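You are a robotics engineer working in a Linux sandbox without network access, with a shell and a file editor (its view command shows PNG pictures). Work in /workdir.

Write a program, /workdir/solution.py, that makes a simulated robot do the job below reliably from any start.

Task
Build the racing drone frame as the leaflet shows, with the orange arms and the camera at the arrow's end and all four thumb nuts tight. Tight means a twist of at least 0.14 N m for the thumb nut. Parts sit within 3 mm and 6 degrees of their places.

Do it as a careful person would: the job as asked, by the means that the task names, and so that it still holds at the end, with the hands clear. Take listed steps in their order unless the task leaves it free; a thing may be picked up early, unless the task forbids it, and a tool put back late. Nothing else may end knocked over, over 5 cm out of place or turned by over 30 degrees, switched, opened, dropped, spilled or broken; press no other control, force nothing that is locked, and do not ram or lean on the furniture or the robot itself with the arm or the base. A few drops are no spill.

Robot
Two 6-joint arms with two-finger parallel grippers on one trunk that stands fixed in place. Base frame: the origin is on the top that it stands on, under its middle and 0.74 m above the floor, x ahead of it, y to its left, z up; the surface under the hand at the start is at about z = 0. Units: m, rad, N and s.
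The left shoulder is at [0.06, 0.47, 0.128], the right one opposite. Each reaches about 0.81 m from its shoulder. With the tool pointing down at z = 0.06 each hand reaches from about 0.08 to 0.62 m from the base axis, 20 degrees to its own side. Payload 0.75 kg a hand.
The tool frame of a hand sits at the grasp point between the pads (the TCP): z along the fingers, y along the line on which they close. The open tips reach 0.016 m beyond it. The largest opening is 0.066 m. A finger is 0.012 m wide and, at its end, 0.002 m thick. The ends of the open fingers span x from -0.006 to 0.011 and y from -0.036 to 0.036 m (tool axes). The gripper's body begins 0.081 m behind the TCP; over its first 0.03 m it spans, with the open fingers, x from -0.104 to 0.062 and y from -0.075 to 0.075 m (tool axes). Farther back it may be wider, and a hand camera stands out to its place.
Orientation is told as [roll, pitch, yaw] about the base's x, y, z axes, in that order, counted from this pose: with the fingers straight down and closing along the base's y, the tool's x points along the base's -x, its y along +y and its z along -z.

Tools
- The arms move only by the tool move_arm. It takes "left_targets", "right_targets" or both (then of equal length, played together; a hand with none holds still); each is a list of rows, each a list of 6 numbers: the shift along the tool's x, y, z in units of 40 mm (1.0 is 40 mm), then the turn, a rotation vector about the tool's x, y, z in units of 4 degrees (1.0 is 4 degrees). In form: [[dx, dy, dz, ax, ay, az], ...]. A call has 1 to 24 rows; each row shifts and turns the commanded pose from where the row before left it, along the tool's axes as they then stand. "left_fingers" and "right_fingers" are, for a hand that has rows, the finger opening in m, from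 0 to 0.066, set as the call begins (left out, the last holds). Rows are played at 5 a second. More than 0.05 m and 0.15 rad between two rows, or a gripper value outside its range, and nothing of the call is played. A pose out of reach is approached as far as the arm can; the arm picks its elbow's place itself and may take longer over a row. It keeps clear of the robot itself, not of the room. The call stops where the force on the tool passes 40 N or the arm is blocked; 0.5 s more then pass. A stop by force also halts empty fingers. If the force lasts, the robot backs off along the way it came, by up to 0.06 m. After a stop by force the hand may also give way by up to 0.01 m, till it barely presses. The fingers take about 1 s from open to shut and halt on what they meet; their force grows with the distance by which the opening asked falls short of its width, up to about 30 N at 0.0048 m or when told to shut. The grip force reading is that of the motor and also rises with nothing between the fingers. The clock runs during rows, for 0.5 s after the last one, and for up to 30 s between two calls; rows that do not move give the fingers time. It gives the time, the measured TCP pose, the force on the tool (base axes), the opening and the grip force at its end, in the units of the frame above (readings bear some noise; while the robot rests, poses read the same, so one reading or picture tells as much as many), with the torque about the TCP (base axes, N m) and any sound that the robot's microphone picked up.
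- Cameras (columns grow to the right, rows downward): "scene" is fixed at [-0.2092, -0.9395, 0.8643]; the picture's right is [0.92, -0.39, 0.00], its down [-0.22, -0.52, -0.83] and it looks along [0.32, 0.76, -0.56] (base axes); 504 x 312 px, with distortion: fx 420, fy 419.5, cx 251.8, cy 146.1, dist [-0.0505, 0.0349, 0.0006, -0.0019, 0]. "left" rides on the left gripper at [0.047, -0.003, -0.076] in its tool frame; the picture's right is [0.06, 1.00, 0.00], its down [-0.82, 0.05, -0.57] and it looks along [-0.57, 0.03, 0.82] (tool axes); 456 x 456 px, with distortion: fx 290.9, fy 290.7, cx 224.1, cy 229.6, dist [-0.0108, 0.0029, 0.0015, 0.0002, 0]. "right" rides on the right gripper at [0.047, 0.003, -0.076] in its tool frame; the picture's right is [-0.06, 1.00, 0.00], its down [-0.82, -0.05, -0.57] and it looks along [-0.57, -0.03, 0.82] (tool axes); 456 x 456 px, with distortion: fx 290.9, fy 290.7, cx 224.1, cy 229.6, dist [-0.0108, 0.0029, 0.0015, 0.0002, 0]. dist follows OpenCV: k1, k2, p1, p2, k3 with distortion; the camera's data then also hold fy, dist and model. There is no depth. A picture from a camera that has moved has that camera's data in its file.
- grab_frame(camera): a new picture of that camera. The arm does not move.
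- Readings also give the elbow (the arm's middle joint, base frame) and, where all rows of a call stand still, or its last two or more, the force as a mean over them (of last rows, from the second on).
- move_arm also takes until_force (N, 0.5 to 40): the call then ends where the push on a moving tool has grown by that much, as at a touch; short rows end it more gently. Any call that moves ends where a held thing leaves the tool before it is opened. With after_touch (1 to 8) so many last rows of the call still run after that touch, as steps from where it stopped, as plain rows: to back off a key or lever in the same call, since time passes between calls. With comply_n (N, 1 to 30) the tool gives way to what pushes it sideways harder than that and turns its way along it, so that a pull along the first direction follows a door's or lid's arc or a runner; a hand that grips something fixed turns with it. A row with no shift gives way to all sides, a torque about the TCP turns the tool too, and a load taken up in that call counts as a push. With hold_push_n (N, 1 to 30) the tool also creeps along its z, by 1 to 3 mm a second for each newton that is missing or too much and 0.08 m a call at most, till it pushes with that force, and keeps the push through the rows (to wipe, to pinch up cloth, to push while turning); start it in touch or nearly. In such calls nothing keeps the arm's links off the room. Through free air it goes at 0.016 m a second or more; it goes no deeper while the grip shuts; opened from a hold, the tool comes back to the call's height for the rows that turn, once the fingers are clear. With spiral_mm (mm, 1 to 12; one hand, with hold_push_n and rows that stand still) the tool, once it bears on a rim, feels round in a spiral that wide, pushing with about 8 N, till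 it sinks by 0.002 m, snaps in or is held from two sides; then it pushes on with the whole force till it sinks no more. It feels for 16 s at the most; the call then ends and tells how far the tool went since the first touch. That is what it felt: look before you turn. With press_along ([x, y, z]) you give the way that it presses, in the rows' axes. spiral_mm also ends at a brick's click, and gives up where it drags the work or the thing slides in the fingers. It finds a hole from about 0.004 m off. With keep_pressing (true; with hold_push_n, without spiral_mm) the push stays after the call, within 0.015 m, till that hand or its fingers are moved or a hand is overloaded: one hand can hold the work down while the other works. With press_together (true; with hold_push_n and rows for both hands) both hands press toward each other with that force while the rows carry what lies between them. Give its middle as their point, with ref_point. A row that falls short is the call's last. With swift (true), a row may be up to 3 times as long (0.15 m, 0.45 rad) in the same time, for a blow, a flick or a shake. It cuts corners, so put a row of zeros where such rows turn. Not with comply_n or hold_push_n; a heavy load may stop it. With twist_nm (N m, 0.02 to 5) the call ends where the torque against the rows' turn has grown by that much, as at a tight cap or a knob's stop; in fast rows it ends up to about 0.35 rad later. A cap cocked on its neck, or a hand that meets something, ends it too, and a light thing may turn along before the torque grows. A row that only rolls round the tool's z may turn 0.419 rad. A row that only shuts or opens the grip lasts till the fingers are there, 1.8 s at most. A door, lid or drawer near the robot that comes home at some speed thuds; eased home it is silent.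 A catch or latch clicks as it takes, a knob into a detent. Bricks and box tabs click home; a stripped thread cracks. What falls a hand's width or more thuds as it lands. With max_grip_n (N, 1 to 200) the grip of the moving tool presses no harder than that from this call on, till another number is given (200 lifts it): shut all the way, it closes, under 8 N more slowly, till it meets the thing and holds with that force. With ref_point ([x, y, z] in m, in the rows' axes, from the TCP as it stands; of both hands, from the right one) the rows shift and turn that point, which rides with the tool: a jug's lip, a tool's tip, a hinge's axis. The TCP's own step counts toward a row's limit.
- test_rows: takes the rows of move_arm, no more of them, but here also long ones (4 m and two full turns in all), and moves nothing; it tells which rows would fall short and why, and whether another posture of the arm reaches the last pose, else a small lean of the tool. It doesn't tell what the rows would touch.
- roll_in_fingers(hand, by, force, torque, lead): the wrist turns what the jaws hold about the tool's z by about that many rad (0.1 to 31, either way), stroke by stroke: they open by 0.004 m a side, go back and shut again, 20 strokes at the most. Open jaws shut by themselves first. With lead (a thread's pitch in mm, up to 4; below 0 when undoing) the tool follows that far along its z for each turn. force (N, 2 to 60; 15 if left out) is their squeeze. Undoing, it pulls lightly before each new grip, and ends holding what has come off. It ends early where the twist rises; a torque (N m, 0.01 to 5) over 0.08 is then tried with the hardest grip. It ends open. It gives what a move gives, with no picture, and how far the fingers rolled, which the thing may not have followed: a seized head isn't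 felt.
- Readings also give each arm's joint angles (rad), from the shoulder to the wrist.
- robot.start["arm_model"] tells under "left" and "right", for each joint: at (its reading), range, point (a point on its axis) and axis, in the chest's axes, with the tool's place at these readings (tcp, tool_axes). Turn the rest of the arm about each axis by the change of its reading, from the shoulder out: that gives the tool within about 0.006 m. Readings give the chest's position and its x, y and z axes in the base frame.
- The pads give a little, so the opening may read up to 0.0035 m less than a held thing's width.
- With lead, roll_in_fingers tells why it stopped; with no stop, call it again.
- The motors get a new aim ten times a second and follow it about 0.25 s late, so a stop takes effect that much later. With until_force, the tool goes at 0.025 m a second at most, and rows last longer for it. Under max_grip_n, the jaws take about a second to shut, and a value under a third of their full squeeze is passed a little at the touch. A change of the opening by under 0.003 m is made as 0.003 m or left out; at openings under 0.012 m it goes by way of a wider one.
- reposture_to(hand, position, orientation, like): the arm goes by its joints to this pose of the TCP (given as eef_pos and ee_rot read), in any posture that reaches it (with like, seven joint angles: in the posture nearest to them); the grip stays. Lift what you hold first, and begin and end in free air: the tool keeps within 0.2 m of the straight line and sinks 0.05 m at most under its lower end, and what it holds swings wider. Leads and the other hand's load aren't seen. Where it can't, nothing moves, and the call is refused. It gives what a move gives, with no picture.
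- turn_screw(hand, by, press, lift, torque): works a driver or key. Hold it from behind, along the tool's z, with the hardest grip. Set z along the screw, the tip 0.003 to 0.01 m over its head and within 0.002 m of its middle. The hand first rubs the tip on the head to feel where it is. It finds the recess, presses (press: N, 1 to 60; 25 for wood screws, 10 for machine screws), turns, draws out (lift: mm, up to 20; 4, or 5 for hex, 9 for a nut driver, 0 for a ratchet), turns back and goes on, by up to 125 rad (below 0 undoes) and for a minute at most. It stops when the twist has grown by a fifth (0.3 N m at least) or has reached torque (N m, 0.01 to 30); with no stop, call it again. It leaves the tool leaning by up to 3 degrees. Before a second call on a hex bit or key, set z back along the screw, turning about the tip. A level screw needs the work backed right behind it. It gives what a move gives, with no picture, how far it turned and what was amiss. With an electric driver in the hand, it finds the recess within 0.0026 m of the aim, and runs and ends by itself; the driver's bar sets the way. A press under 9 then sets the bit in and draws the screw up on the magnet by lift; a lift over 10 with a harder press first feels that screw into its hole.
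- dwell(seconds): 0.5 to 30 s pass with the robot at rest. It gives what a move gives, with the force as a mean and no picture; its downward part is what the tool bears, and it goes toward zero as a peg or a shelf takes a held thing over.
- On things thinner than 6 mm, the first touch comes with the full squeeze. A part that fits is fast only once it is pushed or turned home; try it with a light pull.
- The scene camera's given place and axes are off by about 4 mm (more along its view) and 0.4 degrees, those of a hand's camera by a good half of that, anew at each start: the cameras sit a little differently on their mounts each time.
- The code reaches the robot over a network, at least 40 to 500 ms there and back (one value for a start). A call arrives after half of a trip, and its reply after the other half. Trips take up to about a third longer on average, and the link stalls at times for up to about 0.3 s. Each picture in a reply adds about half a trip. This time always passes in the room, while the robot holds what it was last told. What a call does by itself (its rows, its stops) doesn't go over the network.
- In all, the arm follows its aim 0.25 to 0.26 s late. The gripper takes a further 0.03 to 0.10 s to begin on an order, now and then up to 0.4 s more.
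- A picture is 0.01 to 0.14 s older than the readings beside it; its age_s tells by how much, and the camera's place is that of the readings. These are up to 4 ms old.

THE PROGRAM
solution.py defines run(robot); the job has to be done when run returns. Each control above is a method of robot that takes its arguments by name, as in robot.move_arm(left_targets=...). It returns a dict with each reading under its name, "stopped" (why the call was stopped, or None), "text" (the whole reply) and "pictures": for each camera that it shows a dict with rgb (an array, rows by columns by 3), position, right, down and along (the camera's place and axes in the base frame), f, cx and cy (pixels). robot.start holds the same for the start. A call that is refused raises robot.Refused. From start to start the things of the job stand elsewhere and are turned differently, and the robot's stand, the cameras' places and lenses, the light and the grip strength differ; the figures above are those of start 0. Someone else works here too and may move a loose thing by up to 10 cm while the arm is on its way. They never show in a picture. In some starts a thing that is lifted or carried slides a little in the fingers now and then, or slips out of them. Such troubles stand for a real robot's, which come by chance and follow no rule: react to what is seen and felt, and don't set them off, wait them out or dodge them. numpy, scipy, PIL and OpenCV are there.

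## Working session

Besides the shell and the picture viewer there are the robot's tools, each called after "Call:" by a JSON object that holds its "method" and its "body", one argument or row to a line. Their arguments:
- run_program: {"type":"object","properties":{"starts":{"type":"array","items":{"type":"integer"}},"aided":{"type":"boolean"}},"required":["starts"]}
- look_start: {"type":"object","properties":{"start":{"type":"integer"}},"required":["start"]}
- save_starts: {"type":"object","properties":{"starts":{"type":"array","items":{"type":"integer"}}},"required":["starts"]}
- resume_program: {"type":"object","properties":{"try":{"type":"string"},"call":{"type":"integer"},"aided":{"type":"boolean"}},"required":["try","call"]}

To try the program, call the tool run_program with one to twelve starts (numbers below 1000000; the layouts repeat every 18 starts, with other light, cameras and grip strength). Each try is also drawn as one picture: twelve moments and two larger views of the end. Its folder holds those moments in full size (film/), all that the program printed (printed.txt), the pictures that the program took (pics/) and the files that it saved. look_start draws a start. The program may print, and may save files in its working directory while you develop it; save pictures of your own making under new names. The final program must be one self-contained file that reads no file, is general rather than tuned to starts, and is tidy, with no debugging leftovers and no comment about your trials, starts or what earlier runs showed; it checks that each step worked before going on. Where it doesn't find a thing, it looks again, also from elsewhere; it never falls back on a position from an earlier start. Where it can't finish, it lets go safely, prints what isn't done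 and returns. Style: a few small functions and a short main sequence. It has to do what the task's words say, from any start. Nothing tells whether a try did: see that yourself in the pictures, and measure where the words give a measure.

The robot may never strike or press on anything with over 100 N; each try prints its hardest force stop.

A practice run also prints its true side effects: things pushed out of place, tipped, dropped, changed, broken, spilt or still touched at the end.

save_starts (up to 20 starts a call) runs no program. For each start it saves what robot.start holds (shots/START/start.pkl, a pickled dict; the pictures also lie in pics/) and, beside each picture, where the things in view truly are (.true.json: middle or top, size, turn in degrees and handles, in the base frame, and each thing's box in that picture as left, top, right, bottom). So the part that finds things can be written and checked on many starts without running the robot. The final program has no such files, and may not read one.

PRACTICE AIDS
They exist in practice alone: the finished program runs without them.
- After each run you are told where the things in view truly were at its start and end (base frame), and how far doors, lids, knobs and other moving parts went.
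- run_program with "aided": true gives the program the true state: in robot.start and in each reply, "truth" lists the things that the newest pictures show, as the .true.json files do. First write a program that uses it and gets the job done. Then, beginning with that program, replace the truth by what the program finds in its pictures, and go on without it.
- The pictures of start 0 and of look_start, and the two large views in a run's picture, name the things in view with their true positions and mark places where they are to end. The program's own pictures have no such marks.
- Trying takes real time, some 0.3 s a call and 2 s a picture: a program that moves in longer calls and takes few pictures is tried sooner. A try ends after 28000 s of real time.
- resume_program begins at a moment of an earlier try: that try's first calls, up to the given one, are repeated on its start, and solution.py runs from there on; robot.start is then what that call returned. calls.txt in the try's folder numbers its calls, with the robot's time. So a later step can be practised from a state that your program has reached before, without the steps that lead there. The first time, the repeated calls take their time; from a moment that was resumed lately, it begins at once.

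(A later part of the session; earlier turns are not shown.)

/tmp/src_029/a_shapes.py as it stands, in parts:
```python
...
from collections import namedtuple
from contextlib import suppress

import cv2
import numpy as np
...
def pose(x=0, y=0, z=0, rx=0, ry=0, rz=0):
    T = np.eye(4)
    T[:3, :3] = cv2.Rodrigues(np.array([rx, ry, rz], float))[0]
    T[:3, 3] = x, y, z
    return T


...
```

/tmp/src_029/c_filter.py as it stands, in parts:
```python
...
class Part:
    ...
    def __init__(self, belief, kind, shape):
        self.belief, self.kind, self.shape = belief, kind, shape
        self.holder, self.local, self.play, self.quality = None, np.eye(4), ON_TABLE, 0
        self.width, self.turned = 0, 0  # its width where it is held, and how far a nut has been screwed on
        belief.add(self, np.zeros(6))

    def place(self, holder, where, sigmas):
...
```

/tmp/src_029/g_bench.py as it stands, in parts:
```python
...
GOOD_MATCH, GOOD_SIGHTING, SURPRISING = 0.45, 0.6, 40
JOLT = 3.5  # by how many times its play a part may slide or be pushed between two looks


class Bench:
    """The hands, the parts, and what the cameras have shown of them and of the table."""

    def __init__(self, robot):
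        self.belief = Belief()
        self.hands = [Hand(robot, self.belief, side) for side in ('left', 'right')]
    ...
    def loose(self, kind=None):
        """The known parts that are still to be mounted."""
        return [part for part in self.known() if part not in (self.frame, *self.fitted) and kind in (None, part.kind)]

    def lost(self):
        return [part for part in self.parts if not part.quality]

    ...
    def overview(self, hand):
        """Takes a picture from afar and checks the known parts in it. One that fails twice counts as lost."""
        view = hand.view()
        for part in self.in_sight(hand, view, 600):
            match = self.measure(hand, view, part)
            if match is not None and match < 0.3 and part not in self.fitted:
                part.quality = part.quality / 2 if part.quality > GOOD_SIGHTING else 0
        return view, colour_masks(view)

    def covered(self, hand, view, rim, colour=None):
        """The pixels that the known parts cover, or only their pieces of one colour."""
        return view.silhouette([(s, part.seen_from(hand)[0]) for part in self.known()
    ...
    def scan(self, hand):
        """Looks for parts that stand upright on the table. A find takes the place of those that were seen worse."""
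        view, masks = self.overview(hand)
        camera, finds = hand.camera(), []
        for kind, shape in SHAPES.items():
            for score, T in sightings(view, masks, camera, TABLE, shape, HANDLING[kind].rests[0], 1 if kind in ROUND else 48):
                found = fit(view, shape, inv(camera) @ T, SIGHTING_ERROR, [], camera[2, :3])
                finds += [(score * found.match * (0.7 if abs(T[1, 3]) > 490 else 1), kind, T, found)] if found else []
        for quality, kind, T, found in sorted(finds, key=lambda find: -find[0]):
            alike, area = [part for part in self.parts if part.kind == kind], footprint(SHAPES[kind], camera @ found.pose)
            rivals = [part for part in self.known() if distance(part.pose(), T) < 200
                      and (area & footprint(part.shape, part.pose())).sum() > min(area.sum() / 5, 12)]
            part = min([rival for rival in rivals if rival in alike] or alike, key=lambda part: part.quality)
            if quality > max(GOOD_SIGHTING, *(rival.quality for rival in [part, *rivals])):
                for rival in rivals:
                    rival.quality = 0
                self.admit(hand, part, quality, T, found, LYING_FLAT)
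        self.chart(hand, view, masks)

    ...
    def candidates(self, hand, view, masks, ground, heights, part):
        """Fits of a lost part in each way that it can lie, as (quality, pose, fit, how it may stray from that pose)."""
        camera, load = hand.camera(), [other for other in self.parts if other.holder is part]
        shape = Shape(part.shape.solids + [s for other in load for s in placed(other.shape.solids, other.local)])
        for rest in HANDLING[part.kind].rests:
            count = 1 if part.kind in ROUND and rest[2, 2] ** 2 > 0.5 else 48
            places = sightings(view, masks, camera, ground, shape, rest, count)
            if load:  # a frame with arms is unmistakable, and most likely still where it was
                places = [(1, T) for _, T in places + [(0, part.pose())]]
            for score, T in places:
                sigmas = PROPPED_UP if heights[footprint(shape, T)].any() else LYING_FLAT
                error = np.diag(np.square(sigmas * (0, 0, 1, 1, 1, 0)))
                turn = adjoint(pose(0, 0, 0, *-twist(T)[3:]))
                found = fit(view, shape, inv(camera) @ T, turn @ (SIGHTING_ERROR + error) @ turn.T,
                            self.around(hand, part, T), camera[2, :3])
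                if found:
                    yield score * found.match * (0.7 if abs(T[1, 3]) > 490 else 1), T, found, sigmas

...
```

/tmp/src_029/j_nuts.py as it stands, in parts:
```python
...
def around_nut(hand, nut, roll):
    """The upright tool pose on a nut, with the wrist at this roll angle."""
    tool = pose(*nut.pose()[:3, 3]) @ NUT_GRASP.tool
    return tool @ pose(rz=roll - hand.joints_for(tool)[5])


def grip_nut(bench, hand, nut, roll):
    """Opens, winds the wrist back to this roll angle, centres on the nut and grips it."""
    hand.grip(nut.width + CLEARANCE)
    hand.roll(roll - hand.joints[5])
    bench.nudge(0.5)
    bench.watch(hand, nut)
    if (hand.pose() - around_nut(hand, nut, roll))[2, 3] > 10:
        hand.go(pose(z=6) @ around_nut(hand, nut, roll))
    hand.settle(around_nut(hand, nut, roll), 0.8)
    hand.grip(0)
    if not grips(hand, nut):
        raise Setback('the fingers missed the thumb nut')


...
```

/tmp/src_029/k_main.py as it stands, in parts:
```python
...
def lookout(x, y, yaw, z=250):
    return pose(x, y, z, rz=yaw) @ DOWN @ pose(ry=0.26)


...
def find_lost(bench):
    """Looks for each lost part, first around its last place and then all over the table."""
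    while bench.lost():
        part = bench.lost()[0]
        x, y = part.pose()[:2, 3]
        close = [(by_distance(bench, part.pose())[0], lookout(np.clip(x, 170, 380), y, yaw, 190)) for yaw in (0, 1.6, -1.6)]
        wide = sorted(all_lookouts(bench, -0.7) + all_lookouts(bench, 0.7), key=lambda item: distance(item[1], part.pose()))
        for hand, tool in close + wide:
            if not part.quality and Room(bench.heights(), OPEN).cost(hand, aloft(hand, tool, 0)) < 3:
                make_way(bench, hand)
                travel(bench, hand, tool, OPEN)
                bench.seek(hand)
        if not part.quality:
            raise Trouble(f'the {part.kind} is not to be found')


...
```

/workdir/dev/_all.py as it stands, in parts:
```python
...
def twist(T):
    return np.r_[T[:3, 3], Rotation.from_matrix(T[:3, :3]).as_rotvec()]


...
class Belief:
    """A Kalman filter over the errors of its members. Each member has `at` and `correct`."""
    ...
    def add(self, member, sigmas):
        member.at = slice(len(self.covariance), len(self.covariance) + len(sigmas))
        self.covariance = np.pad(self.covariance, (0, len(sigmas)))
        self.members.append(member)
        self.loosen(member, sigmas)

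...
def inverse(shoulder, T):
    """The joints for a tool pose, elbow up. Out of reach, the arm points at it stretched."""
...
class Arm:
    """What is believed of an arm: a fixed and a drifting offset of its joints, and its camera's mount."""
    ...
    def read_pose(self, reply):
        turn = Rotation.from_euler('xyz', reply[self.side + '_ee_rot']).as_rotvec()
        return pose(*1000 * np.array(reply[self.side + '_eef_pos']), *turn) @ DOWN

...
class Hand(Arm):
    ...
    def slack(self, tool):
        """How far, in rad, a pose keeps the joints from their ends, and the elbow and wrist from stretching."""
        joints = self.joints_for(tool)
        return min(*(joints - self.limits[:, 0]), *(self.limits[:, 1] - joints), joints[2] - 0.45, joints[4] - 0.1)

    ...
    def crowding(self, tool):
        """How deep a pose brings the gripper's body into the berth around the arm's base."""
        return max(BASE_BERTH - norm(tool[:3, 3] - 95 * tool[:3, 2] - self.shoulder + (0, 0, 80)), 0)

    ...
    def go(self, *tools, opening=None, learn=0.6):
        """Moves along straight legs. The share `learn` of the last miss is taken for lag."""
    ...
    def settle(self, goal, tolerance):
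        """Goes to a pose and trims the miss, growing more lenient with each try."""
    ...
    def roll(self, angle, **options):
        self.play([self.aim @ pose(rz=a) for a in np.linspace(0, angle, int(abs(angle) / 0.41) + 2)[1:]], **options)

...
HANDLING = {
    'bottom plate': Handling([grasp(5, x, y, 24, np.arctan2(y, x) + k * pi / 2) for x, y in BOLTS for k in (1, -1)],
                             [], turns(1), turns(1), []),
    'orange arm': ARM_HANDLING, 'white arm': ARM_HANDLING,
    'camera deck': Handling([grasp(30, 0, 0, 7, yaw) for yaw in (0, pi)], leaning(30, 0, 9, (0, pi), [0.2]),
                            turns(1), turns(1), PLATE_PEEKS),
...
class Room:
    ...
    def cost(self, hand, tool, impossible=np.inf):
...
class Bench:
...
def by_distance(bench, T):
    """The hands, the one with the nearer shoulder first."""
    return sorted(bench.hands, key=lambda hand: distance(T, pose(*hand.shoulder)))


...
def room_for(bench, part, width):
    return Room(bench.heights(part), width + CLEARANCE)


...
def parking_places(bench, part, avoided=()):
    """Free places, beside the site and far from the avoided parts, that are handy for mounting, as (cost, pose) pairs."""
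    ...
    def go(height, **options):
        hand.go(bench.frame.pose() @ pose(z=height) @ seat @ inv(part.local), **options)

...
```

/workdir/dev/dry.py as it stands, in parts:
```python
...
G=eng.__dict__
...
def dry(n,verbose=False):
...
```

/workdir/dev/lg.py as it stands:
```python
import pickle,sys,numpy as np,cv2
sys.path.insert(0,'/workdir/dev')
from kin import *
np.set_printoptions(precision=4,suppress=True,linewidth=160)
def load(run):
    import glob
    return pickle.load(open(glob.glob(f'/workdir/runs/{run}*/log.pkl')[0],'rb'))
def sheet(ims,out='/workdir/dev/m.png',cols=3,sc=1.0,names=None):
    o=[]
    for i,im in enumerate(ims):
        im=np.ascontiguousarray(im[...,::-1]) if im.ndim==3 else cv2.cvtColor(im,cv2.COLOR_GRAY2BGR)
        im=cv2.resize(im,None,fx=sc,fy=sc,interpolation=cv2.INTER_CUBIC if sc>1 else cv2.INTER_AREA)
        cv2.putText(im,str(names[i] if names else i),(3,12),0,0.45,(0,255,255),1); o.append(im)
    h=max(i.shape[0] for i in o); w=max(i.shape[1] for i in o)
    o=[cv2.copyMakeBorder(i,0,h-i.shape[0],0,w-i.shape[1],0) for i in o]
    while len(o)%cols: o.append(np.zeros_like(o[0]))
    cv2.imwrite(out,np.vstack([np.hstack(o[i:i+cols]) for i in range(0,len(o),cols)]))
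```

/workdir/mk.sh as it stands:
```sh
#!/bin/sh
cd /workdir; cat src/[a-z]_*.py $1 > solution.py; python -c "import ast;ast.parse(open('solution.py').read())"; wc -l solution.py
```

```bash
cd /workdir; export OMP_NUM_THREADS=1 OPENBLAS_NUM_THREADS=1; cat dev/sv.py | head -30; python - <<'E'
import re
def sub(f,a,b,n=1):
    s=open('src/'+f).read(); assert s.count(a)==n,(f,a,s.count(a)); open('src/'+f,'w').write(s.replace(a,b))
sub('g_bench.py','''JOLT = 3.5  # by how many times its play a part may slide or be pushed between two looks

''','''JOLT = 3.5  # by how many times its play a part may slide or be pushed between two looks


def plausibility(T):
    """Parts are seldom far out at the sides, and more often upright than tipped over."""
    return (0.7 if abs(T[1, 3]) > 490 else 1) * (1 if T[2, 2] > 0.9 else 0.94)

''')
sub('g_bench.py','(0.7 if abs(T[1, 3]) > 490 else 1), kind','plausibility(T), kind')
sub('g_bench.py','(0.7 if abs(T[1, 3]) > 490 else 1), T, found','plausibility(T), T, found')
sub('g_bench.py','''        """Takes a picture from afar and checks the known parts in it. One that fails twice counts as lost."""''',
'''        """Checks the known parts in a picture from afar. One that fails twice, or is another's double, counts as lost."""''')
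sub('g_bench.py','''                part.quality = part.quality / 2 if part.quality > GOOD_SIGHTING else 0
''','''                part.quality = part.quality / 2 if part.quality > GOOD_SIGHTING else 0
        for part, double in combinations(self.loose(), 2):
            if part.kind == double.kind and norm((part.pose() - double.pose())[:3, 3]) < 8:
                double.quality = 0
''')
sub('a_shapes.py','from contextlib import suppress\n','from contextlib import suppress\nfrom itertools import combinations\n')
sub('c_filter.py','''        self.width, self.turned = 0, 0  # its width where it is held, and how far a nut has been screwed on
''','''        self.width, self.turned = 0, 0  # its width where it is held, and how far a nut has been screwed on
        self.searches = 0  # how often it has been looked for
''')
sub('k_main.py','''    """Looks for each lost part, first around its last place and then all over the table."""''',
'''    """Looks for each lost part: around its last place, each time from a new side first, then all over the table."""''')
sub('k_main.py','''        x, y = part.pose()[:2, 3]
        close = [(by_distance(bench, part.pose())[0], lookout(np.clip(x, 170, 380), y, yaw, 190)) for yaw in (0, 1.6, -1.6)]
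''','''        (x, y), sides = part.pose()[:2, 3], np.roll((0, 1.6, -1.6), part.searches)
        part.searches += 1
        close = [(by_distance(bench, part.pose())[0], lookout(np.clip(x, 170, 380), y, yaw, 190)) for yaw in sides]
''')
sub('j_nuts.py','''        hand.go(pose(z=6) @ around_nut(hand, nut, roll))
''','''        hand.settle(pose(z=13) @ around_nut(hand, nut, roll), 1.5)
        hand.go(pose(z=6) @ around_nut(hand, nut, roll))
''')
E
python dev/sa.py 029_start141 029_start156 029_start142 029_start143 2>&1 | cut -c1-250
```

```text
# replays a run's survey pictures with the present code, and pickles the bench
from eng import *
import eng
class Fake:
    def __init__(s,st): s.start=st
def surveyed(run,fresh=False):
    st,L=load(run); r=Fake(st); b=Bench(r); H={h.side:h for h in b.hands}; n=0
    for name,k,rep in L:
        if name=='move_arm': H['left' if 'left_targets' in k else 'right'].take(rep)
        else:
            r.grab_frame=lambda camera: rep; b.scan(H[k['camera']]); n+=1
            if n==10: break
    del r.grab_frame
    for h in b.hands: h.aim=h.pose()
    return b
def showmap(b,out='m.png'):
    h=b.heights(); im=np.dstack([np.clip(h*4,0,255),np.clip(b.foreign*4,0,255),b.mat*90]).astype(np.uint8)
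    sheet([im.transpose(1,0,2)[::-1,::-1]],out='/workdir/dev/'+out,cols=1,sc=2.5)
if __name__=='__main__':
    b=surveyed(sys.argv[1]); showmap(b)
    part=[p for p in b.parts if p.kind=='top plate'][0]; b.site=choose_site(b); print(twist(part.pose()),twist(b.site))
    room=room_for(b,part,22)
    for h in b.hands:
        print(h.side,[round(room.cost(h,part.pose()@a@HANDLING[part.kind].grasps[0].tool),1) for a in HANDLING[part.kind].aliases])
    P=parking_places(b,part); print(len(P),sorted(c for c,_ in P)[:5])
    pickle.dump((b.mat,b.foreign,[(p.kind,p.local) for p in b.parts]),open('/tmp/sv.pkl','wb'))
029_start141 [('missed', 'orange arm', [387.0, 277.0])] [('orange arm', [213.0, 201.0], 0.98), ('white arm', [390.0, 274.0], 0.97)] minq 0.90
029_start156 [] [] minq 0.87
029_start142 [] [] minq 0.89
029_start143 [] [] minq 0.83
```

```bash
cd /workdir; export OMP_NUM_THREADS=1 OPENBLAS_NUM_THREADS=1; grep -n "def truth_start" -A14 dev/eng.py; python - <<'E'
import pickle
st,L=pickle.load(open(f'/workdir/runs/029_start141/log.pkl','rb'))
seen={}
for n,k,rep in L[:26]:
    for t in rep.get('truth',[]):
        if 'arm' in t['name']: seen[tuple(round(c,3) for c in t['centre'])]=t['name']
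print(seen)
E
```

```text
32:def truth_start(n):
33-    T=[]
34-    for f in sorted(glob.glob(f'/workdir/shots/{n%18}/pics/*.true.json')):
35-        for t in json.load(open(f))['things']:
36-            if not any(u['name']==t['name'] and u['centre']==t['centre'] for u in T): T.append(t)
37-    return truth_list(T)
{(0.189, 0.231, 0.021): 'motor arm', (0.315, 0.237, 0.021): 'motor arm', (0.391, 0.243, 0.021): 'motor arm', (0.455, 0.27, 0.021): 'motor arm'}
```

```bash
cd /workdir; export OMP_NUM_THREADS=1 OPENBLAS_NUM_THREADS=1; grep -n "def truth_list" -A16 dev/eng.py | cut -c1-220; ls runs/029_start141/pics | head -5; ls runs/029_start141/film; python - <<'E'
from PIL import Image
import glob
a=Image.open('/workdir/runs/029_start141/film.png'); print(a.size)
E
```

```text
24:def truth_list(things):
25-    arms=sorted([t for t in things if t['name']=='motor arm'],key=lambda t:t['centre'][0]); out=[]
26-    for t in things:
27-        k=t['name']
28-        if k=='motor arm': k='orange arm' if arms.index(t)<2 else 'white arm'
29-        if k=='racing frame leaflet': k='leaflet'
30-        if k in SHAPES: out.append((k,truth_pose(t,k)))
31-    return out
32-def truth_start(n):
33-    T=[]
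34-    for f in sorted(glob.glob(f'/workdir/shots/{n%18}/pics/*.true.json')):
35-        for t in json.load(open(f))['things']:
36-            if not any(u['name']==t['name'] and u['centre']==t['centre'] for u in T): T.append(t)
37-    return truth_list(T)
000_left.json
000_left.png
000_right.json
000_right.png
000_scene.json
00_0s.png
01_92s.png
02_175s.png
03_276s.png
04_345s.png
05_480s.png
06_591s.png
07_817s.png
08_1012s.png
09_1380s.png
10_1614s.png
11_1798s.png
(1280, 1000)
```

View /workdir/runs/029_start141/film.png

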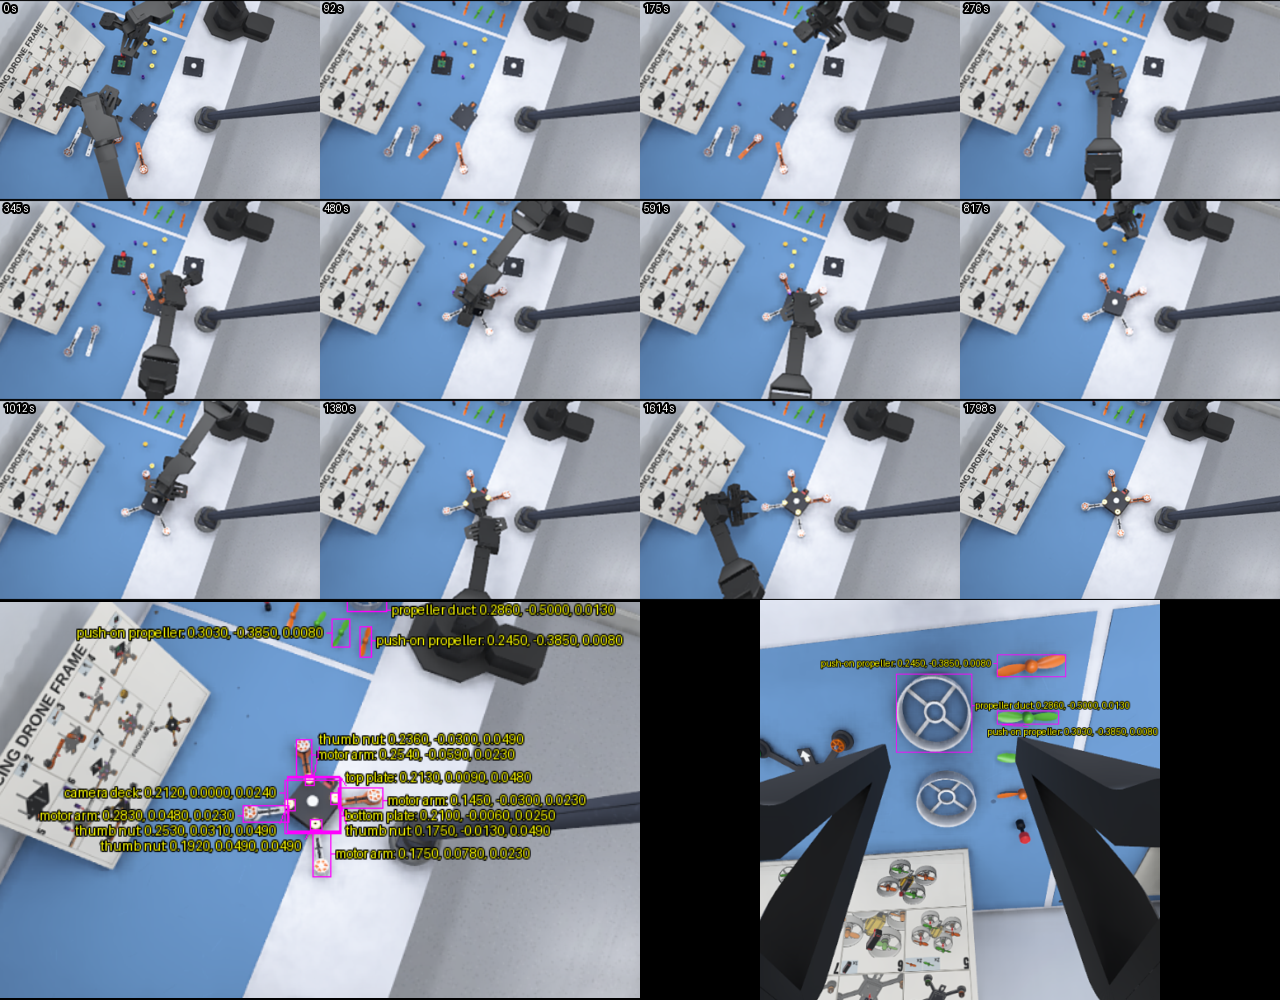

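```bash
cd /workdir; export OMP_NUM_THREADS=1 OPENBLAS_NUM_THREADS=1; (python dev/dry.py 8 9 10 > /tmp/d1.txt 2>&1 &); python dev/dry.py 11 13 14 > /tmp/d2.txt 2>&1; sleep 5; tail -n 8 /tmp/d1.txt /tmp/d2.txt | cut -c1-200; python dev/sk.py 029_start141 343 spacer 371 376 x 2>&1 | cut -c1-200; ./mk.sh dev/wrap.py; rm -rf /tmp/src_030; cp -r src /tmp/src_030
```

```text
==> /tmp/d1.txt <==

==> /tmp/d2.txt <==
    view, masks = self.overview(hand)
                  ~~~~~~~~~~~~~^^^^^^
  File "/workdir/dev/_all.py", line 1006, in overview
    view = hand.view()
  File "/workdir/dev/_all.py", line 669, in view
    picture = self.robot.grab_frame(camera=self.side)['pictures'][self.side]
              ^^^^^^^^^^^^^^^^^^^^^
AttributeError: 'Dry' object has no attribute 'grab_frame'
spacer 343
     cand of 5: 0.99 match 0.99 [585.0, -213.0, 0.0, 0.0, 0.0, 0.0]
     cand of 5: 0.96 match 0.99 [606.0, -216.0, 0.0, 0.0, 0.0, 0.0]
373 1.3s q 0.99 [ 604.14 -214.83   -0.      0.     -0.      0.  ] []
     cand of 6: 0.99 match 1.00 [585.0, -213.0, 0.0, 0.0, 0.0, 0.0]
     cand of 6: 0.97 match 1.00 [606.0, -216.0, 0.0, 0.0, 0.0, 0.0]
375 1.2s q 0.99 [ 603.36 -214.82   -0.      0.     -0.      0.  ] []
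1790 solution.py
```

```bash
cd /workdir; export OMP_NUM_THREADS=1 OPENBLAS_NUM_THREADS=1; sleep 45; cat /tmp/d1.txt | cut -c1-200 | tail; echo; head -30 /tmp/d2.txt | cut -c1-200; sed -n 1,200p dev/dry.py | grep -n "def \|quality" | head -30
```

```text
  missing spacer
The frame is built and its four thumb nuts are tight.
8 cpu 22 calls 688 rows 2448 pics 208 tests 29 site [200.   0.   0.] l:top l r:bot r l8 l:ora l l4 l6 l5 r7 r6 r8 r5 r:spa r r6 l7 r5 r8 r5 r6 |c3l m1 0.65/4.7 |c2r m0 0.65/4.7 |c0l m2 0.65/4.9 |c1r m
The frame is built and its four thumb nuts are tight.
9 cpu 15 calls 663 rows 2370 pics 198 tests 0 site [220.   15.    3.1] r:top r l:bot l l6 l4 l8 l4 l7 r4 r5 r4 r7 r6 r4 r5 r4 r7 |c1l m3 0.65/4.6 |c2l m0 0.65/4.8 |c0r m2 0.65/4.9 |c3r m1 0.65/5.1
The frame is built and its four thumb nuts are tight.
10 cpu 25 calls 699 rows 2486 pics 213 tests 2 site [200.   0.   0.] l:spa l l:top l r:thu r l:bot l l8 l4 l6 l5 r7 l8 r8 r5 l5 l7 r5 r8 r5 r:thu r r6 |c2r m0 0.65/4.7 |c3l m1 0.65/4.7 |c1r m3 0.65/4.

The frame is built and its four thumb nuts are tight.
11 cpu 29 calls 689 rows 2505 pics 208 tests 2 site [220.  15.   0.] r:cam r l:top l r:thu r l:bot l l8 l4 l6 l4 r6 r4 l6 l7 l4 l7 r4 r7 r4 r5 |c3l m1 0.65/4.6 |c0l m2 0.65/4.8 |c2r m0 0.65/4.9 |c1r m
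Trying again: the orange arm seems to lie where no hand can take it.
Traceback (most recent call last):
  File "/workdir/dev/dry.py", line 72, in <module>
    for n in sys.argv[1:]: dry(int(n))
                           ~~~^^^^^^^^
  File "/workdir/dev/dry.py", line 67, in dry
    t0=time.process_time(); run(r)
                            ~~~^^^
  File "/workdir/dev/_all.py", line 1713, in run
    attempt(bench, *to_do[0][1:])
    ~~~~~~~^^^^^^^^^^^^^^^^^^^^^^
  File "/workdir/dev/_all.py", line 1618, in attempt
    find_lost(bench)
    ~~~~~~~~~^^^^^^^
  File "/workdir/dev/_all.py", line 1593, in find_lost
    bench.seek(hand)
    ~~~~~~~~~~^^^^^^
  File "/workdir/dev/_all.py", line 1042, in seek
    view, masks = self.overview(hand)
                  ~~~~~~~~~~~~~^^^^^^
  File "/workdir/dev/_all.py", line 1006, in overview
    view = hand.view()
  File "/workdir/dev/_all.py", line 669, in view
    picture = self.robot.grab_frame(camera=self.side)['pictures'][self.side]
              ^^^^^^^^^^^^^^^^^^^^^
AttributeError: 'Dry' object has no attribute 'grab_frame'
5:def leaflet_pose(n):
11:    def __init__(s,n):
13:    def test_rows(s,**k):
18:    def move_arm(s,**k):
42:def dry(n,verbose=False):
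45:    def watch(b,hand,*parts): pics[0]+=1
47:    def survey(b):
51:            p=next(p for p in b.parts if p.kind==k and not p.quality); p.local=T; p.quality=1
52:        for i,p in enumerate(p for p in b.parts if not p.quality): print('  missing',p.kind); p.local=pose(200+50*i,-420); p.quality=1
58:    def carry(b,plan):
60:    def pick(b,plan):
62:    def tighten(b,hold,swing):
64:    def thread_on(b,hand,part,seat):
```

```bash
cd /workdir; export OMP_NUM_THREADS=1 OPENBLAS_NUM_THREADS=1; sed -n 1,72p dev/dry.py | cut -c1-240; ls -d runs/*start103 runs/*start121 runs/*start139 runs/*start13 2>/dev/null
```

```text
# dry run: perfect kinematics, oracle vision; checks the flow and planning on all layouts
from eng import *
import eng
G=eng.__dict__
def leaflet_pose(n):
    for f in sorted(glob.glob(f'/workdir/shots/{n%18}/pics/*.true.json')):
        for t in json.load(open(f))['things']:
            if 'leaflet' in t['name']: return t
class Dry:
    class Refused(Exception): pass
    def __init__(s,n):
        s.start=pickle.load(open(f'/workdir/shots/{n}/start.pkl','rb')); s.state={k:v for k,v in s.start.items()}; s.calls=0; s.rows=0; s.b=None; s.spin={}; s.aim={}
    def test_rows(s,**k):
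        side='left' if 'left_targets' in k else 'right'; h=[h for h in s.b.hands if h.side==side][0]; T=h.aim; s.tests=getattr(s,'tests',0)+1
        rows=np.array(k[side+'_targets'])*np.repeat([40,np.radians(4)],3); assert len(rows)<=24
        for r in rows: T=T@pose(*r)
        return dict(text='hand would fall short: row %d (row 3: body)'%len(rows) if h.crowding(T)>BASE_BERTH-205 else 'every row is in reach')
    def move_arm(s,**k):
        side='left' if 'left_targets' in k else 'right'; h=[h for h in s.b.hands if h.side==side][0]
        T=s.aim.get(side,h.read_pose(s.state)); qa=inverse(h.shoulder,h.read_pose(s.state)); rows=np.array(k[side+'_targets'])*np.repeat([40,np.radians(4)],3); s.calls+=1; s.rows+=len(rows); stop=None
        assert 0<len(rows)<=24
        for r in rows:
            roll=norm(r[3:5])<1e-6
            assert norm(r[:3])<=50 and norm(r[3:])<=(0.419 if roll else 0.15),r
            T=T@pose(*r)
            q=inverse(h.shoulder,T); err=norm((forward(h.shoulder,q)[0]-T)[:3,3])
            qa=np.clip(qa,q-DEAD_BAND,q+DEAD_BAND)
            if err>3 or (q<h.limits[:,0]-.02).any() or (q>h.limits[:,1]+.02).any(): print('   LIMIT',side,q,err,sys._getframe(3).f_code.co_name,sys._getframe(4).f_code.co_name)
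        s.aim[side]=T; T=forward(h.shoulder,qa)[0]
        s.state[side+'_eef_pos']=T[:3,3]/1e3; s.state[side+'_ee_rot']=Rotation.from_matrix((T@inv(DOWN))[:3,:3]).as_euler('xyz')
        if side+'_fingers' in k:
            w=k[side+'_fingers']*1e3
            if w==0:
                p,g=min(((p,g) for p in s.b.known() for g in HANDLING[p.kind].grasps+HANDLING[p.kind].other_grasps),key=lambda pg:norm((pg[0].pose()@pg[1].tool-T)[:3,3])); w=g.width-1; s.cur=p
            s.state[side+'_grip_width']=w/1e3
        tq=0
        if s.state[side+'_grip_width']<0.02 and getattr(s,'cur',None) in s.b.parts and s.cur.kind=='thumb nut' and s.cur.holder is s.b.frame:
            s.spin[s.cur]=s.spin.get(s.cur,0)+rows[:,5].sum(); tq=np.clip(0.17*(s.spin[s.cur]-37),0,.28)
            if tq>0 and 'twist_nm' in k: stop='torque'; s.aim[side]=T
        s.state[side+'_torque']=-T[:3,2]*tq
        return dict(s.state,stopped=stop)
def dry(n,verbose=False):
    r=Dry(n); pics=[0]; log=[]
    Bench.measure=lambda *a,**k:1.0
    def watch(b,hand,*parts): pics[0]+=1
    Bench.watch=watch
    def survey(b):
        r.b=b
        for k,T in truth_start(n):
            if k=='leaflet': continue
            p=next(p for p in b.parts if p.kind==k and not p.quality); p.local=T; p.quality=1
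        for i,p in enumerate(p for p in b.parts if not p.quality): print('  missing',p.kind); p.local=pose(200+50*i,-420); p.quality=1
        t=leaflet_pose(n) or dict(centre=[.66,.15]); c=np.array(t['centre'][:2])*1e3
        b.mat=(TABLE[...,0]>WHITE_STRIP-130)&(TABLE[...,0]<c[0]-96)&(abs(TABLE[...,1])<500)
        b.bare=b.mat|(TABLE[...,0]<WHITE_STRIP)&(TABLE[...,0]>-100)&(abs(TABLE[...,1])<600)
        b.foreign=foreign_heights(~((TABLE[...,0]>c[0]-96)&(abs(TABLE[...,1]-c[1])<210)),TABLE[...,0]<WHITE_STRIP)
    G['survey']=survey
    def carry(b,plan):
        log.append('%s:%s'%(plan.hand.side[0],plan.part.kind[:3])); C(b,plan)
    def pick(b,plan):
        log.append(plan.hand.side[0]); P(b,plan)
    def tighten(b,hold,swing):
        c=min(c for c,h in holds(b,hold.corner,hold.motor)); log.append('|c%d%s m%d %.2f/%.1f'%(hold.corner,hold.hand.side[0],hold.motor,np.arccos(-hold.tool[2,2]),c)); TI(b,hold,swing)
    def thread_on(b,hand,part,seat):
        log[-1]+='%.0f'%(10*hand.slack(b.frame.pose()@pose(z=64-seat[2,3])@seat@inv(part.local))); return TH(b,hand,part,seat)
    G['thread_on']=thread_on; G['carry']=carry; G['pick']=pick; G['tighten']=tighten
    t0=time.process_time(); run(r)
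    if verbose: return r.b
    print(n,'cpu %.0f calls %d rows %d pics %d'%(time.process_time()-t0,r.calls,r.rows,pics[0]),'tests',getattr(r,'tests',0),'site',twist(r.b.frame.pose())[[0,1,5]].round(1),' '.join(log))
C,P,TI,TH=carry,pick,tighten,thread_on
if __name__=='__main__':
    for n in sys.argv[1:]: dry(int(n))
runs/009_start103
runs/021_start121
runs/022_start121
runs/026_start139
```

```bash
cd /workdir/dev; export OMP_NUM_THREADS=1 OPENBLAS_NUM_THREADS=1; cat > /tmp/l13.py <<'E'
import sys; sys.path.insert(0,'/workdir/dev')
from dry import *
import dry as D
PK=G['park']
def park(b,parts):
    print('park',[(p.kind,twist(p.pose())[[0,1,5]].round(1).tolist()) for p in parts],'site',twist(b.site)[[0,1,5]].round(2))
    try: return PK(b,parts)
    except Setback:
        part=parts[0]; part.quality=1
        H=HANDLING[part.kind]; P=parking_places(b,part); print(len(P),'places')
        for g in H.grasps+H.other_grasps:
            room=room_for(b,part,g.width)
            print(g.width,[(round(room.cost(h,part.pose()@g.tool),1),round(h.slack(part.pose()@g.tool),2),round(h.crowding(part.pose()@g.tool))) for h in b.hands])
        print([(p.kind,twist(p.pose())[[0,1,5]].round(1).tolist()) for p in b.loose() if 'arm' in p.kind])
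        raise SystemExit
G['park']=park
D.dry(13)
E
python /tmp/l13.py 2>&1 | cut -c1-250; grep -n "park\|pick  plan" ../runs/026_start139/events.txt | head -12 | cut -c1-220
```

```text
park [('camera deck', [332.8, -39.1, -2.9]), ('top plate', [179.0, 1.0, -0.2])] site [220.  15.   0.]
park [('top plate', [179.0, 1.0, -0.2])] site [220.  15.   0.]
park [('orange arm', [128.0, 276.8, 2.2]), ('orange arm', [230.0, 442.9, -1.5])] site [220.  15.   0.]
park [('orange arm', [128.0, 276.8, 2.2])] site [220.  15.   0.]
park [('orange arm', [128.0, 276.8, 2.2])] site [220.  15.   0.]
833 places
13.2 [(np.float64(9.8), np.float64(0.19), 38), (inf, np.float64(-0.25), 0)]
13.2 [(np.float64(5.1), np.float64(0.45), 41), (inf, np.float64(-0.25), 0)]
27 [(inf, np.float64(0.29), 75), (inf, np.float64(-0.25), 0)]
27 [(inf, np.float64(0.34), 75), (inf, np.float64(-0.25), 0)]
27 [(inf, np.float64(0.34), 75), (inf, np.float64(-0.25), 0)]
27 [(inf, np.float64(0.34), 75), (inf, np.float64(-0.25), 0)]
27 [(inf, np.float64(0.34), 75), (inf, np.float64(-0.25), 0)]
27 [(inf, np.float64(0.34), 75), (inf, np.float64(-0.25), 0)]
27 [(inf, np.float64(0.34), 75), (inf, np.float64(-0.25), 0)]
27 [(inf, np.float64(0.32), 75), (inf, np.float64(-0.25), 0)]
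27 [(inf, np.float64(0.65), 41), (inf, np.float64(-0.25), 0)]
27 [(inf, np.float64(0.22), 98), (inf, np.float64(-0.25), 0)]
27 [(inf, np.float64(0.43), 28), (inf, np.float64(-0.32), 0)]
27 [(inf, np.float64(-0.01), 94), (inf, np.float64(-0.28), 0)]
27 [(inf, np.float64(0.35), 98), (inf, np.float64(-0.25), 0)]
27 [(np.float64(7.9), np.float64(0.17), 41), (inf, np.float64(-0.25), 0)]
27 [(inf, np.float64(0.45), 94), (inf, np.float64(-0.28), 0)]
27 [(inf, np.float64(-0.0), 28), (inf, np.float64(-0.32), 0)]
[('orange arm', [128.0, 276.8, 2.2]), ('white arm', [291.9, 458.3, -1.4]), ('white arm', [348.0, 244.0, 1.1])]
13:  26 > park  [camera deck#5 top plate#10]
14:  26 > pick  plan(camera deck#5 right at (331.5 -39.7 -0.1|-0.00 -0.00 -2.93) grasp (0.0 0.0 23.0|-3.14 0.00 0.00) goal (370.0 -25.0 0.0|0.00 0.00 -0.79))
23:  42 > park  [top plate#10]
24:  42 > pick  plan(top plate#10 left at (177.4 0.1 -0.2|-0.00 -0.00 1.41) grasp (0.0 0.0 21.5|0.00 3.14 0.00) goal (245.0 175.0 0.0|0.00 0.00 -0.79))
33:  60 > pick  plan(bottom plate#0 left at (344.6 93.1 0.6|0.00 0.00 0.17) grasp (-32.0 -32.0 40.0|1.20 2.90 -0.00) goal (220.0 15.0 0.0|0.00 0.00 0.00))
43:  77 > pick  plan(orange arm#1 left at (223.3 441.8 1.1|-0.03 -0.04 -1.47) grasp (29.0 0.0 17.5|0.00 3.14 0.00) goal (252.8 45.7 4.0|-0.00 0.00 0.78))
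69: 104 > pick  plan(orange arm#2 left at (124.0 274.6 1.1|0.04 -0.02 2.18) grasp (29.0 0.0 17.5|0.00 3.14 0.00) goal (252.1 -17.8 4.6|0.00 -0.00 -0.82))
94: 134 > pick  plan(white arm#3 left at (285.7 455.7 1.1|-0.03 -0.04 -1.35) grasp (29.0 0.0 17.5|0.00 3.14 0.00) goal (189.1 -17.4 4.8|0.00 -0.00 -2.38))
119: 161 > pick  plan(white arm#4 left at (344.7 244.0 0.8|0.02 -0.04 1.10) grasp (29.0 0.0 17.5|0.00 3.14 0.00) goal (190.0 46.5 4.8|-0.00 -0.00 2.34))
145: 192 > pick  plan(camera deck#5 right at (370.4 -26.6 -0.6|-0.00 -0.00 -0.79) grasp (0.0 0.0 23.0|-3.14 0.00 0.00) goal (222.0 15.3 14.4|-0.01 -0.01 -0.03))
168: 225 > pick  plan(spacer#6 left at (218.1 265.4 -0.4|-0.00 -0.00 0.07) grasp (0.0 0.0 27.0|0.00 3.14 0.00) goal (255.0 47.0 17.8|-0.01 -0.00 0.76))
195: 259 > pick  plan(spacer#7 left at (205.4 120.7 -0.0|-0.00 -0.00 -0.02) grasp (0.0 0.0 27.0|0.00 3.14 0.00) goal (253.5 -17.1 17.9|-0.00 -0.00 -0.82))
```

```bash
cd /workdir; export OMP_NUM_THREADS=1 OPENBLAS_NUM_THREADS=1; python - <<'E'
import pickle,glob,collections,re
for d in sorted(glob.glob('runs/029_*')):
    st,L=pickle.load(open(d+'/log.pkl','rb'))
    T=[(i,k,r) for i,(n,k,r) in enumerate(L) if n=='test_rows']
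    if not T: continue
    print(d,len(T))
    seen=set()
    for i,k,r in T:
        key=re.sub(r'[0-9.]+','#',r['text'])
        if key not in seen: seen.add(key); print('   ',i,len(next(iter(k.values()))),r['text'][:520].replace('\n',' '))
E
```

```text
runs/029_start142 21
    347 17 right hand would fall short: row 16, 17 (row 16: the arm would meet the robot's body; short by 0.021 m and 0.0 rad; no clear posture reaches the last pose from here; it does with the tool turned by [0.14, 0.14, -0.175] rad about the base axes)
    348 19 right hand would fall short: row 18, 19 (row 18: the arm would meet the robot's body; short by 0.02 m and 0.0 rad; another posture of the arm reaches the last pose)
    349 17 right hand would fall short: row 16, 17 (row 16: the arm would meet the robot's body; short by 0.023 m and 0.0 rad; no clear posture reaches the last pose from here)
    352 21 right hand would fall short: row 20, 21 (row 20: the arm would meet the robot's body; short by 0.025 m and 0.0 rad; no clear posture reaches the last pose from here; it does with the tool turned by [-0.489, -0.017, 0.175] rad about the base axes)
    372 7 every row is in reach
runs/029_start145 1
    120 19 every row is in reach
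runs/029_start147 3
    158 13 every row is in reach
runs/029_start148 4
    394 10 every row is in reach
runs/029_start156 3
    78 14 every row is in reach
```

```bash
cd /workdir; export OMP_NUM_THREADS=1 OPENBLAS_NUM_THREADS=1; grep -n "" runs/029_start142/events.txt | sed -n '/ 33[0-9] \| 34[0-9] \| 36[0-9] \| 37[0-9] /p' | cut -c1-230 | head -40; cat > /tmp/t142.py <<'E'
import sys; sys.path.insert(0,'/workdir/dev')
from eng import *
st,L=load('029_start142')
for i in (347,348,349,352,372):
    n,k,r=L[i]; side='right' if 'right_targets' in k else 'left'
    last=next(e[2] for e in L[i::-1] if e[0]=='move_arm')
    a=Arm(Belief(),side,st); T=a.read_pose(last); rows=np.array(k[side+'_targets'])*np.repeat([40,np.radians(4)],3); P=[]
    for row in rows: T=T@pose(*row); P.append(T)
    print(i,'from',a.read_pose(last)[:3,3].round())
    for T in P[-4:]: print('    ',T[:3,3].round(),inverse(a.shoulder,T).round(2),'body dist %.0f'%norm(T[:3,3]-95*T[:3,2]-a.shoulder+(0,0,80)))
E
python /tmp/t142.py
```

```text
245: 331      see r bottom plate#0 0.754 moved -0.5 -3.4 -3.5|-11 4 -5
246: 331      see r spacer#6 1.000 moved -0.1 0.0 0.3|-1 -1 -0
247: 331 > thread_on  right spacer#6 (-32.0 -32.0 16.0|-0.00 -0.00 -2.36)
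248: 333      see r bottom plate#0 0.902 moved 0.3 0.2 1.1|2 -2 1
249: 333      see r spacer#6 0.970 moved -0.0 -0.0 0.1|-0 -1 -0
250: 336      see r bottom plate#0 0.879 moved 0.3 0.0 -0.2|-0 -1 -0
251: 336      see r spacer#6 None moved 0.0 -0.0 -0.0|-0 -0 -0
252: 339      see r bottom plate#0 0.868 moved 0.0 -0.2 0.0|0 -0 0
253: 339      see r spacer#6 None moved 0.0 0.0 0.0|-0 -0 -0
254: 339 < thread_on right spacer#6 (-32.0 -32.0 16.0|-0.00 -0.00 -2.36) = True
255: 339 > press_home  right spacer#6 (-32.0 -32.0 16.0|-0.00 -0.00 -2.36)
256: 339      offset spacer#6 [-0.45 -0.18 26.53 -0.    0.   -0.  ]
257: 341      see r bottom plate#0 0.827 moved 0.2 -0.0 0.3|0 -1 -1
258: 341      see r spacer#6 None moved 0.0 -0.0 -0.0|-0 -0 0
259: 344      see r bottom plate#0 0.725 moved 0.1 0.4 -0.0|1 -1 -2
260: 344      see r spacer#6 None moved 0.0 -0.0 0.0|0 -0 -0
261: 344      offset spacer#6 [-1.26 -0.11  1.3  -0.    0.01  0.  ]
262: 344 > let_go  right spacer#6 bottom plate#0 (-32.0 -32.0 16.0|-0.00 -0.00 -2.36) [1.   0.6  1.   0.02 0.03 0.03]
263: 347      see r bottom plate#0 0.862 moved -0.2 -0.4 -1.0|-2 -1 2
264: 347      see r spacer#6 0.898 moved -0.1 -0.1 0.5|-2 -13 -0
265: 347 > fit_part  spacer (-32.0 32.0 16.0|0.00 0.00 2.36)
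266: 347 > park  [spacer#9]
267: 367 ! park the spacer seems to lie where no hand can take it
268: 367 ! fit_part the spacer seems to lie where no hand can take it
269: 367 > free_hands 
270: 372 seek right (175.1 -415.7 193.1|0.02 -2.90 -0.03) lost: [] found: [[spacer#9 (177.0 -417.5 0.0|-0.00 0.00 0.00) 0.988]]
271: 372 > fit_part  spacer (-32.0 32.0 16.0|0.00 0.00 2.36)
272: 372 > park  [spacer#9]
273: 373 > pick  plan(spacer#9 right at (177.0 -417.5 0.0|-0.00 0.00 0.00) grasp (6.8 0.0 31.1|-0.00 -2.59 -0.00) goal (220.0 -275.0 0.0|0.00 0.00 0.00))
274: 375      see r spacer#9 0.947 moved -0.6 0.4 0.0|0 -1 -1
275: 377      see r spacer#9 0.946 moved 0.6 -0.3 0.2|-1 -1 -0
347 from [175. -38.  83.]
     [ 178. -417.  150.] [ 0.61 -0.2   2.26 -0.13  1.84 -0.16] body dist 257
     [ 178. -417.  150.] [ 0.61 -0.2   2.26 -0.13  1.84 -0.16] body dist 257
     [ 179. -420.   70.] [ 0.6  -0.03  2.4  -0.13  1.52 -0.13] body dist 211
     [ 179. -422.   30.] [ 0.6   0.1   2.44 -0.14  1.36 -0.11] body dist 196
348 from [175. -38.  83.]
     [ 178. -407.  149.] [ 0.48 -0.32  2.28  0.01  1.74 -0.06] body dist 258
     [ 178. -419.  151.] [ 0.42 -0.33  2.28 -0.01  1.76  0.02] body dist 257
     [ 179. -423.   71.] [ 0.4  -0.17  2.45 -0.02  1.44  0.01] body dist 206
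     [ 179. -425.   31.] [ 0.4  -0.05  2.5  -0.02  1.26  0.01] body dist 189
349 from [175. -38.  83.]
     [ 177. -404.  148.] [ 0.65 -0.32  2.29 -0.1   1.74 -0.27] body dist 257
     [ 177. -418.  150.] [ 0.6  -0.33  2.3  -0.12  1.76 -0.18] body dist 254
     [ 177. -422.   71.] [ 0.59 -0.17  2.46 -0.12  1.43 -0.16] body dist 203
     [ 177. -424.   31.] [ 0.58 -0.05  2.52 -0.13  1.26 -0.14] body dist 186
352 from [175. -38.  83.]
     [ 177. -411.  149.] [ 0.35 -0.5   2.35  0.08  1.63  0.19] body dist 250
     [ 177. -421.  151.] [ 0.29 -0.51  2.35  0.07  1.65  0.27] body dist 249
     [ 177. -425.   71.] [ 0.27 -0.37  2.55  0.06  1.32  0.23] body dist 194
     [ 177. -427.   31.] [ 0.26 -0.25  2.62  0.06  1.13  0.21] body dist 173
372 from [ 174. -416.  192.]
     [ 182. -415.  152.] [ 0.4  -0.34  2.28  0.02  1.74 -0.03] body dist 260
     [ 182. -415.  152.] [ 0.4  -0.34  2.28  0.02  1.74 -0.03] body dist 260
     [ 183. -414.   72.] [ 0.4  -0.18  2.44  0.02  1.42 -0.03] body dist 212
     [ 183. -414.   32.] [ 0.4  -0.06  2.49  0.02  1.25 -0.03] body dist 195
```

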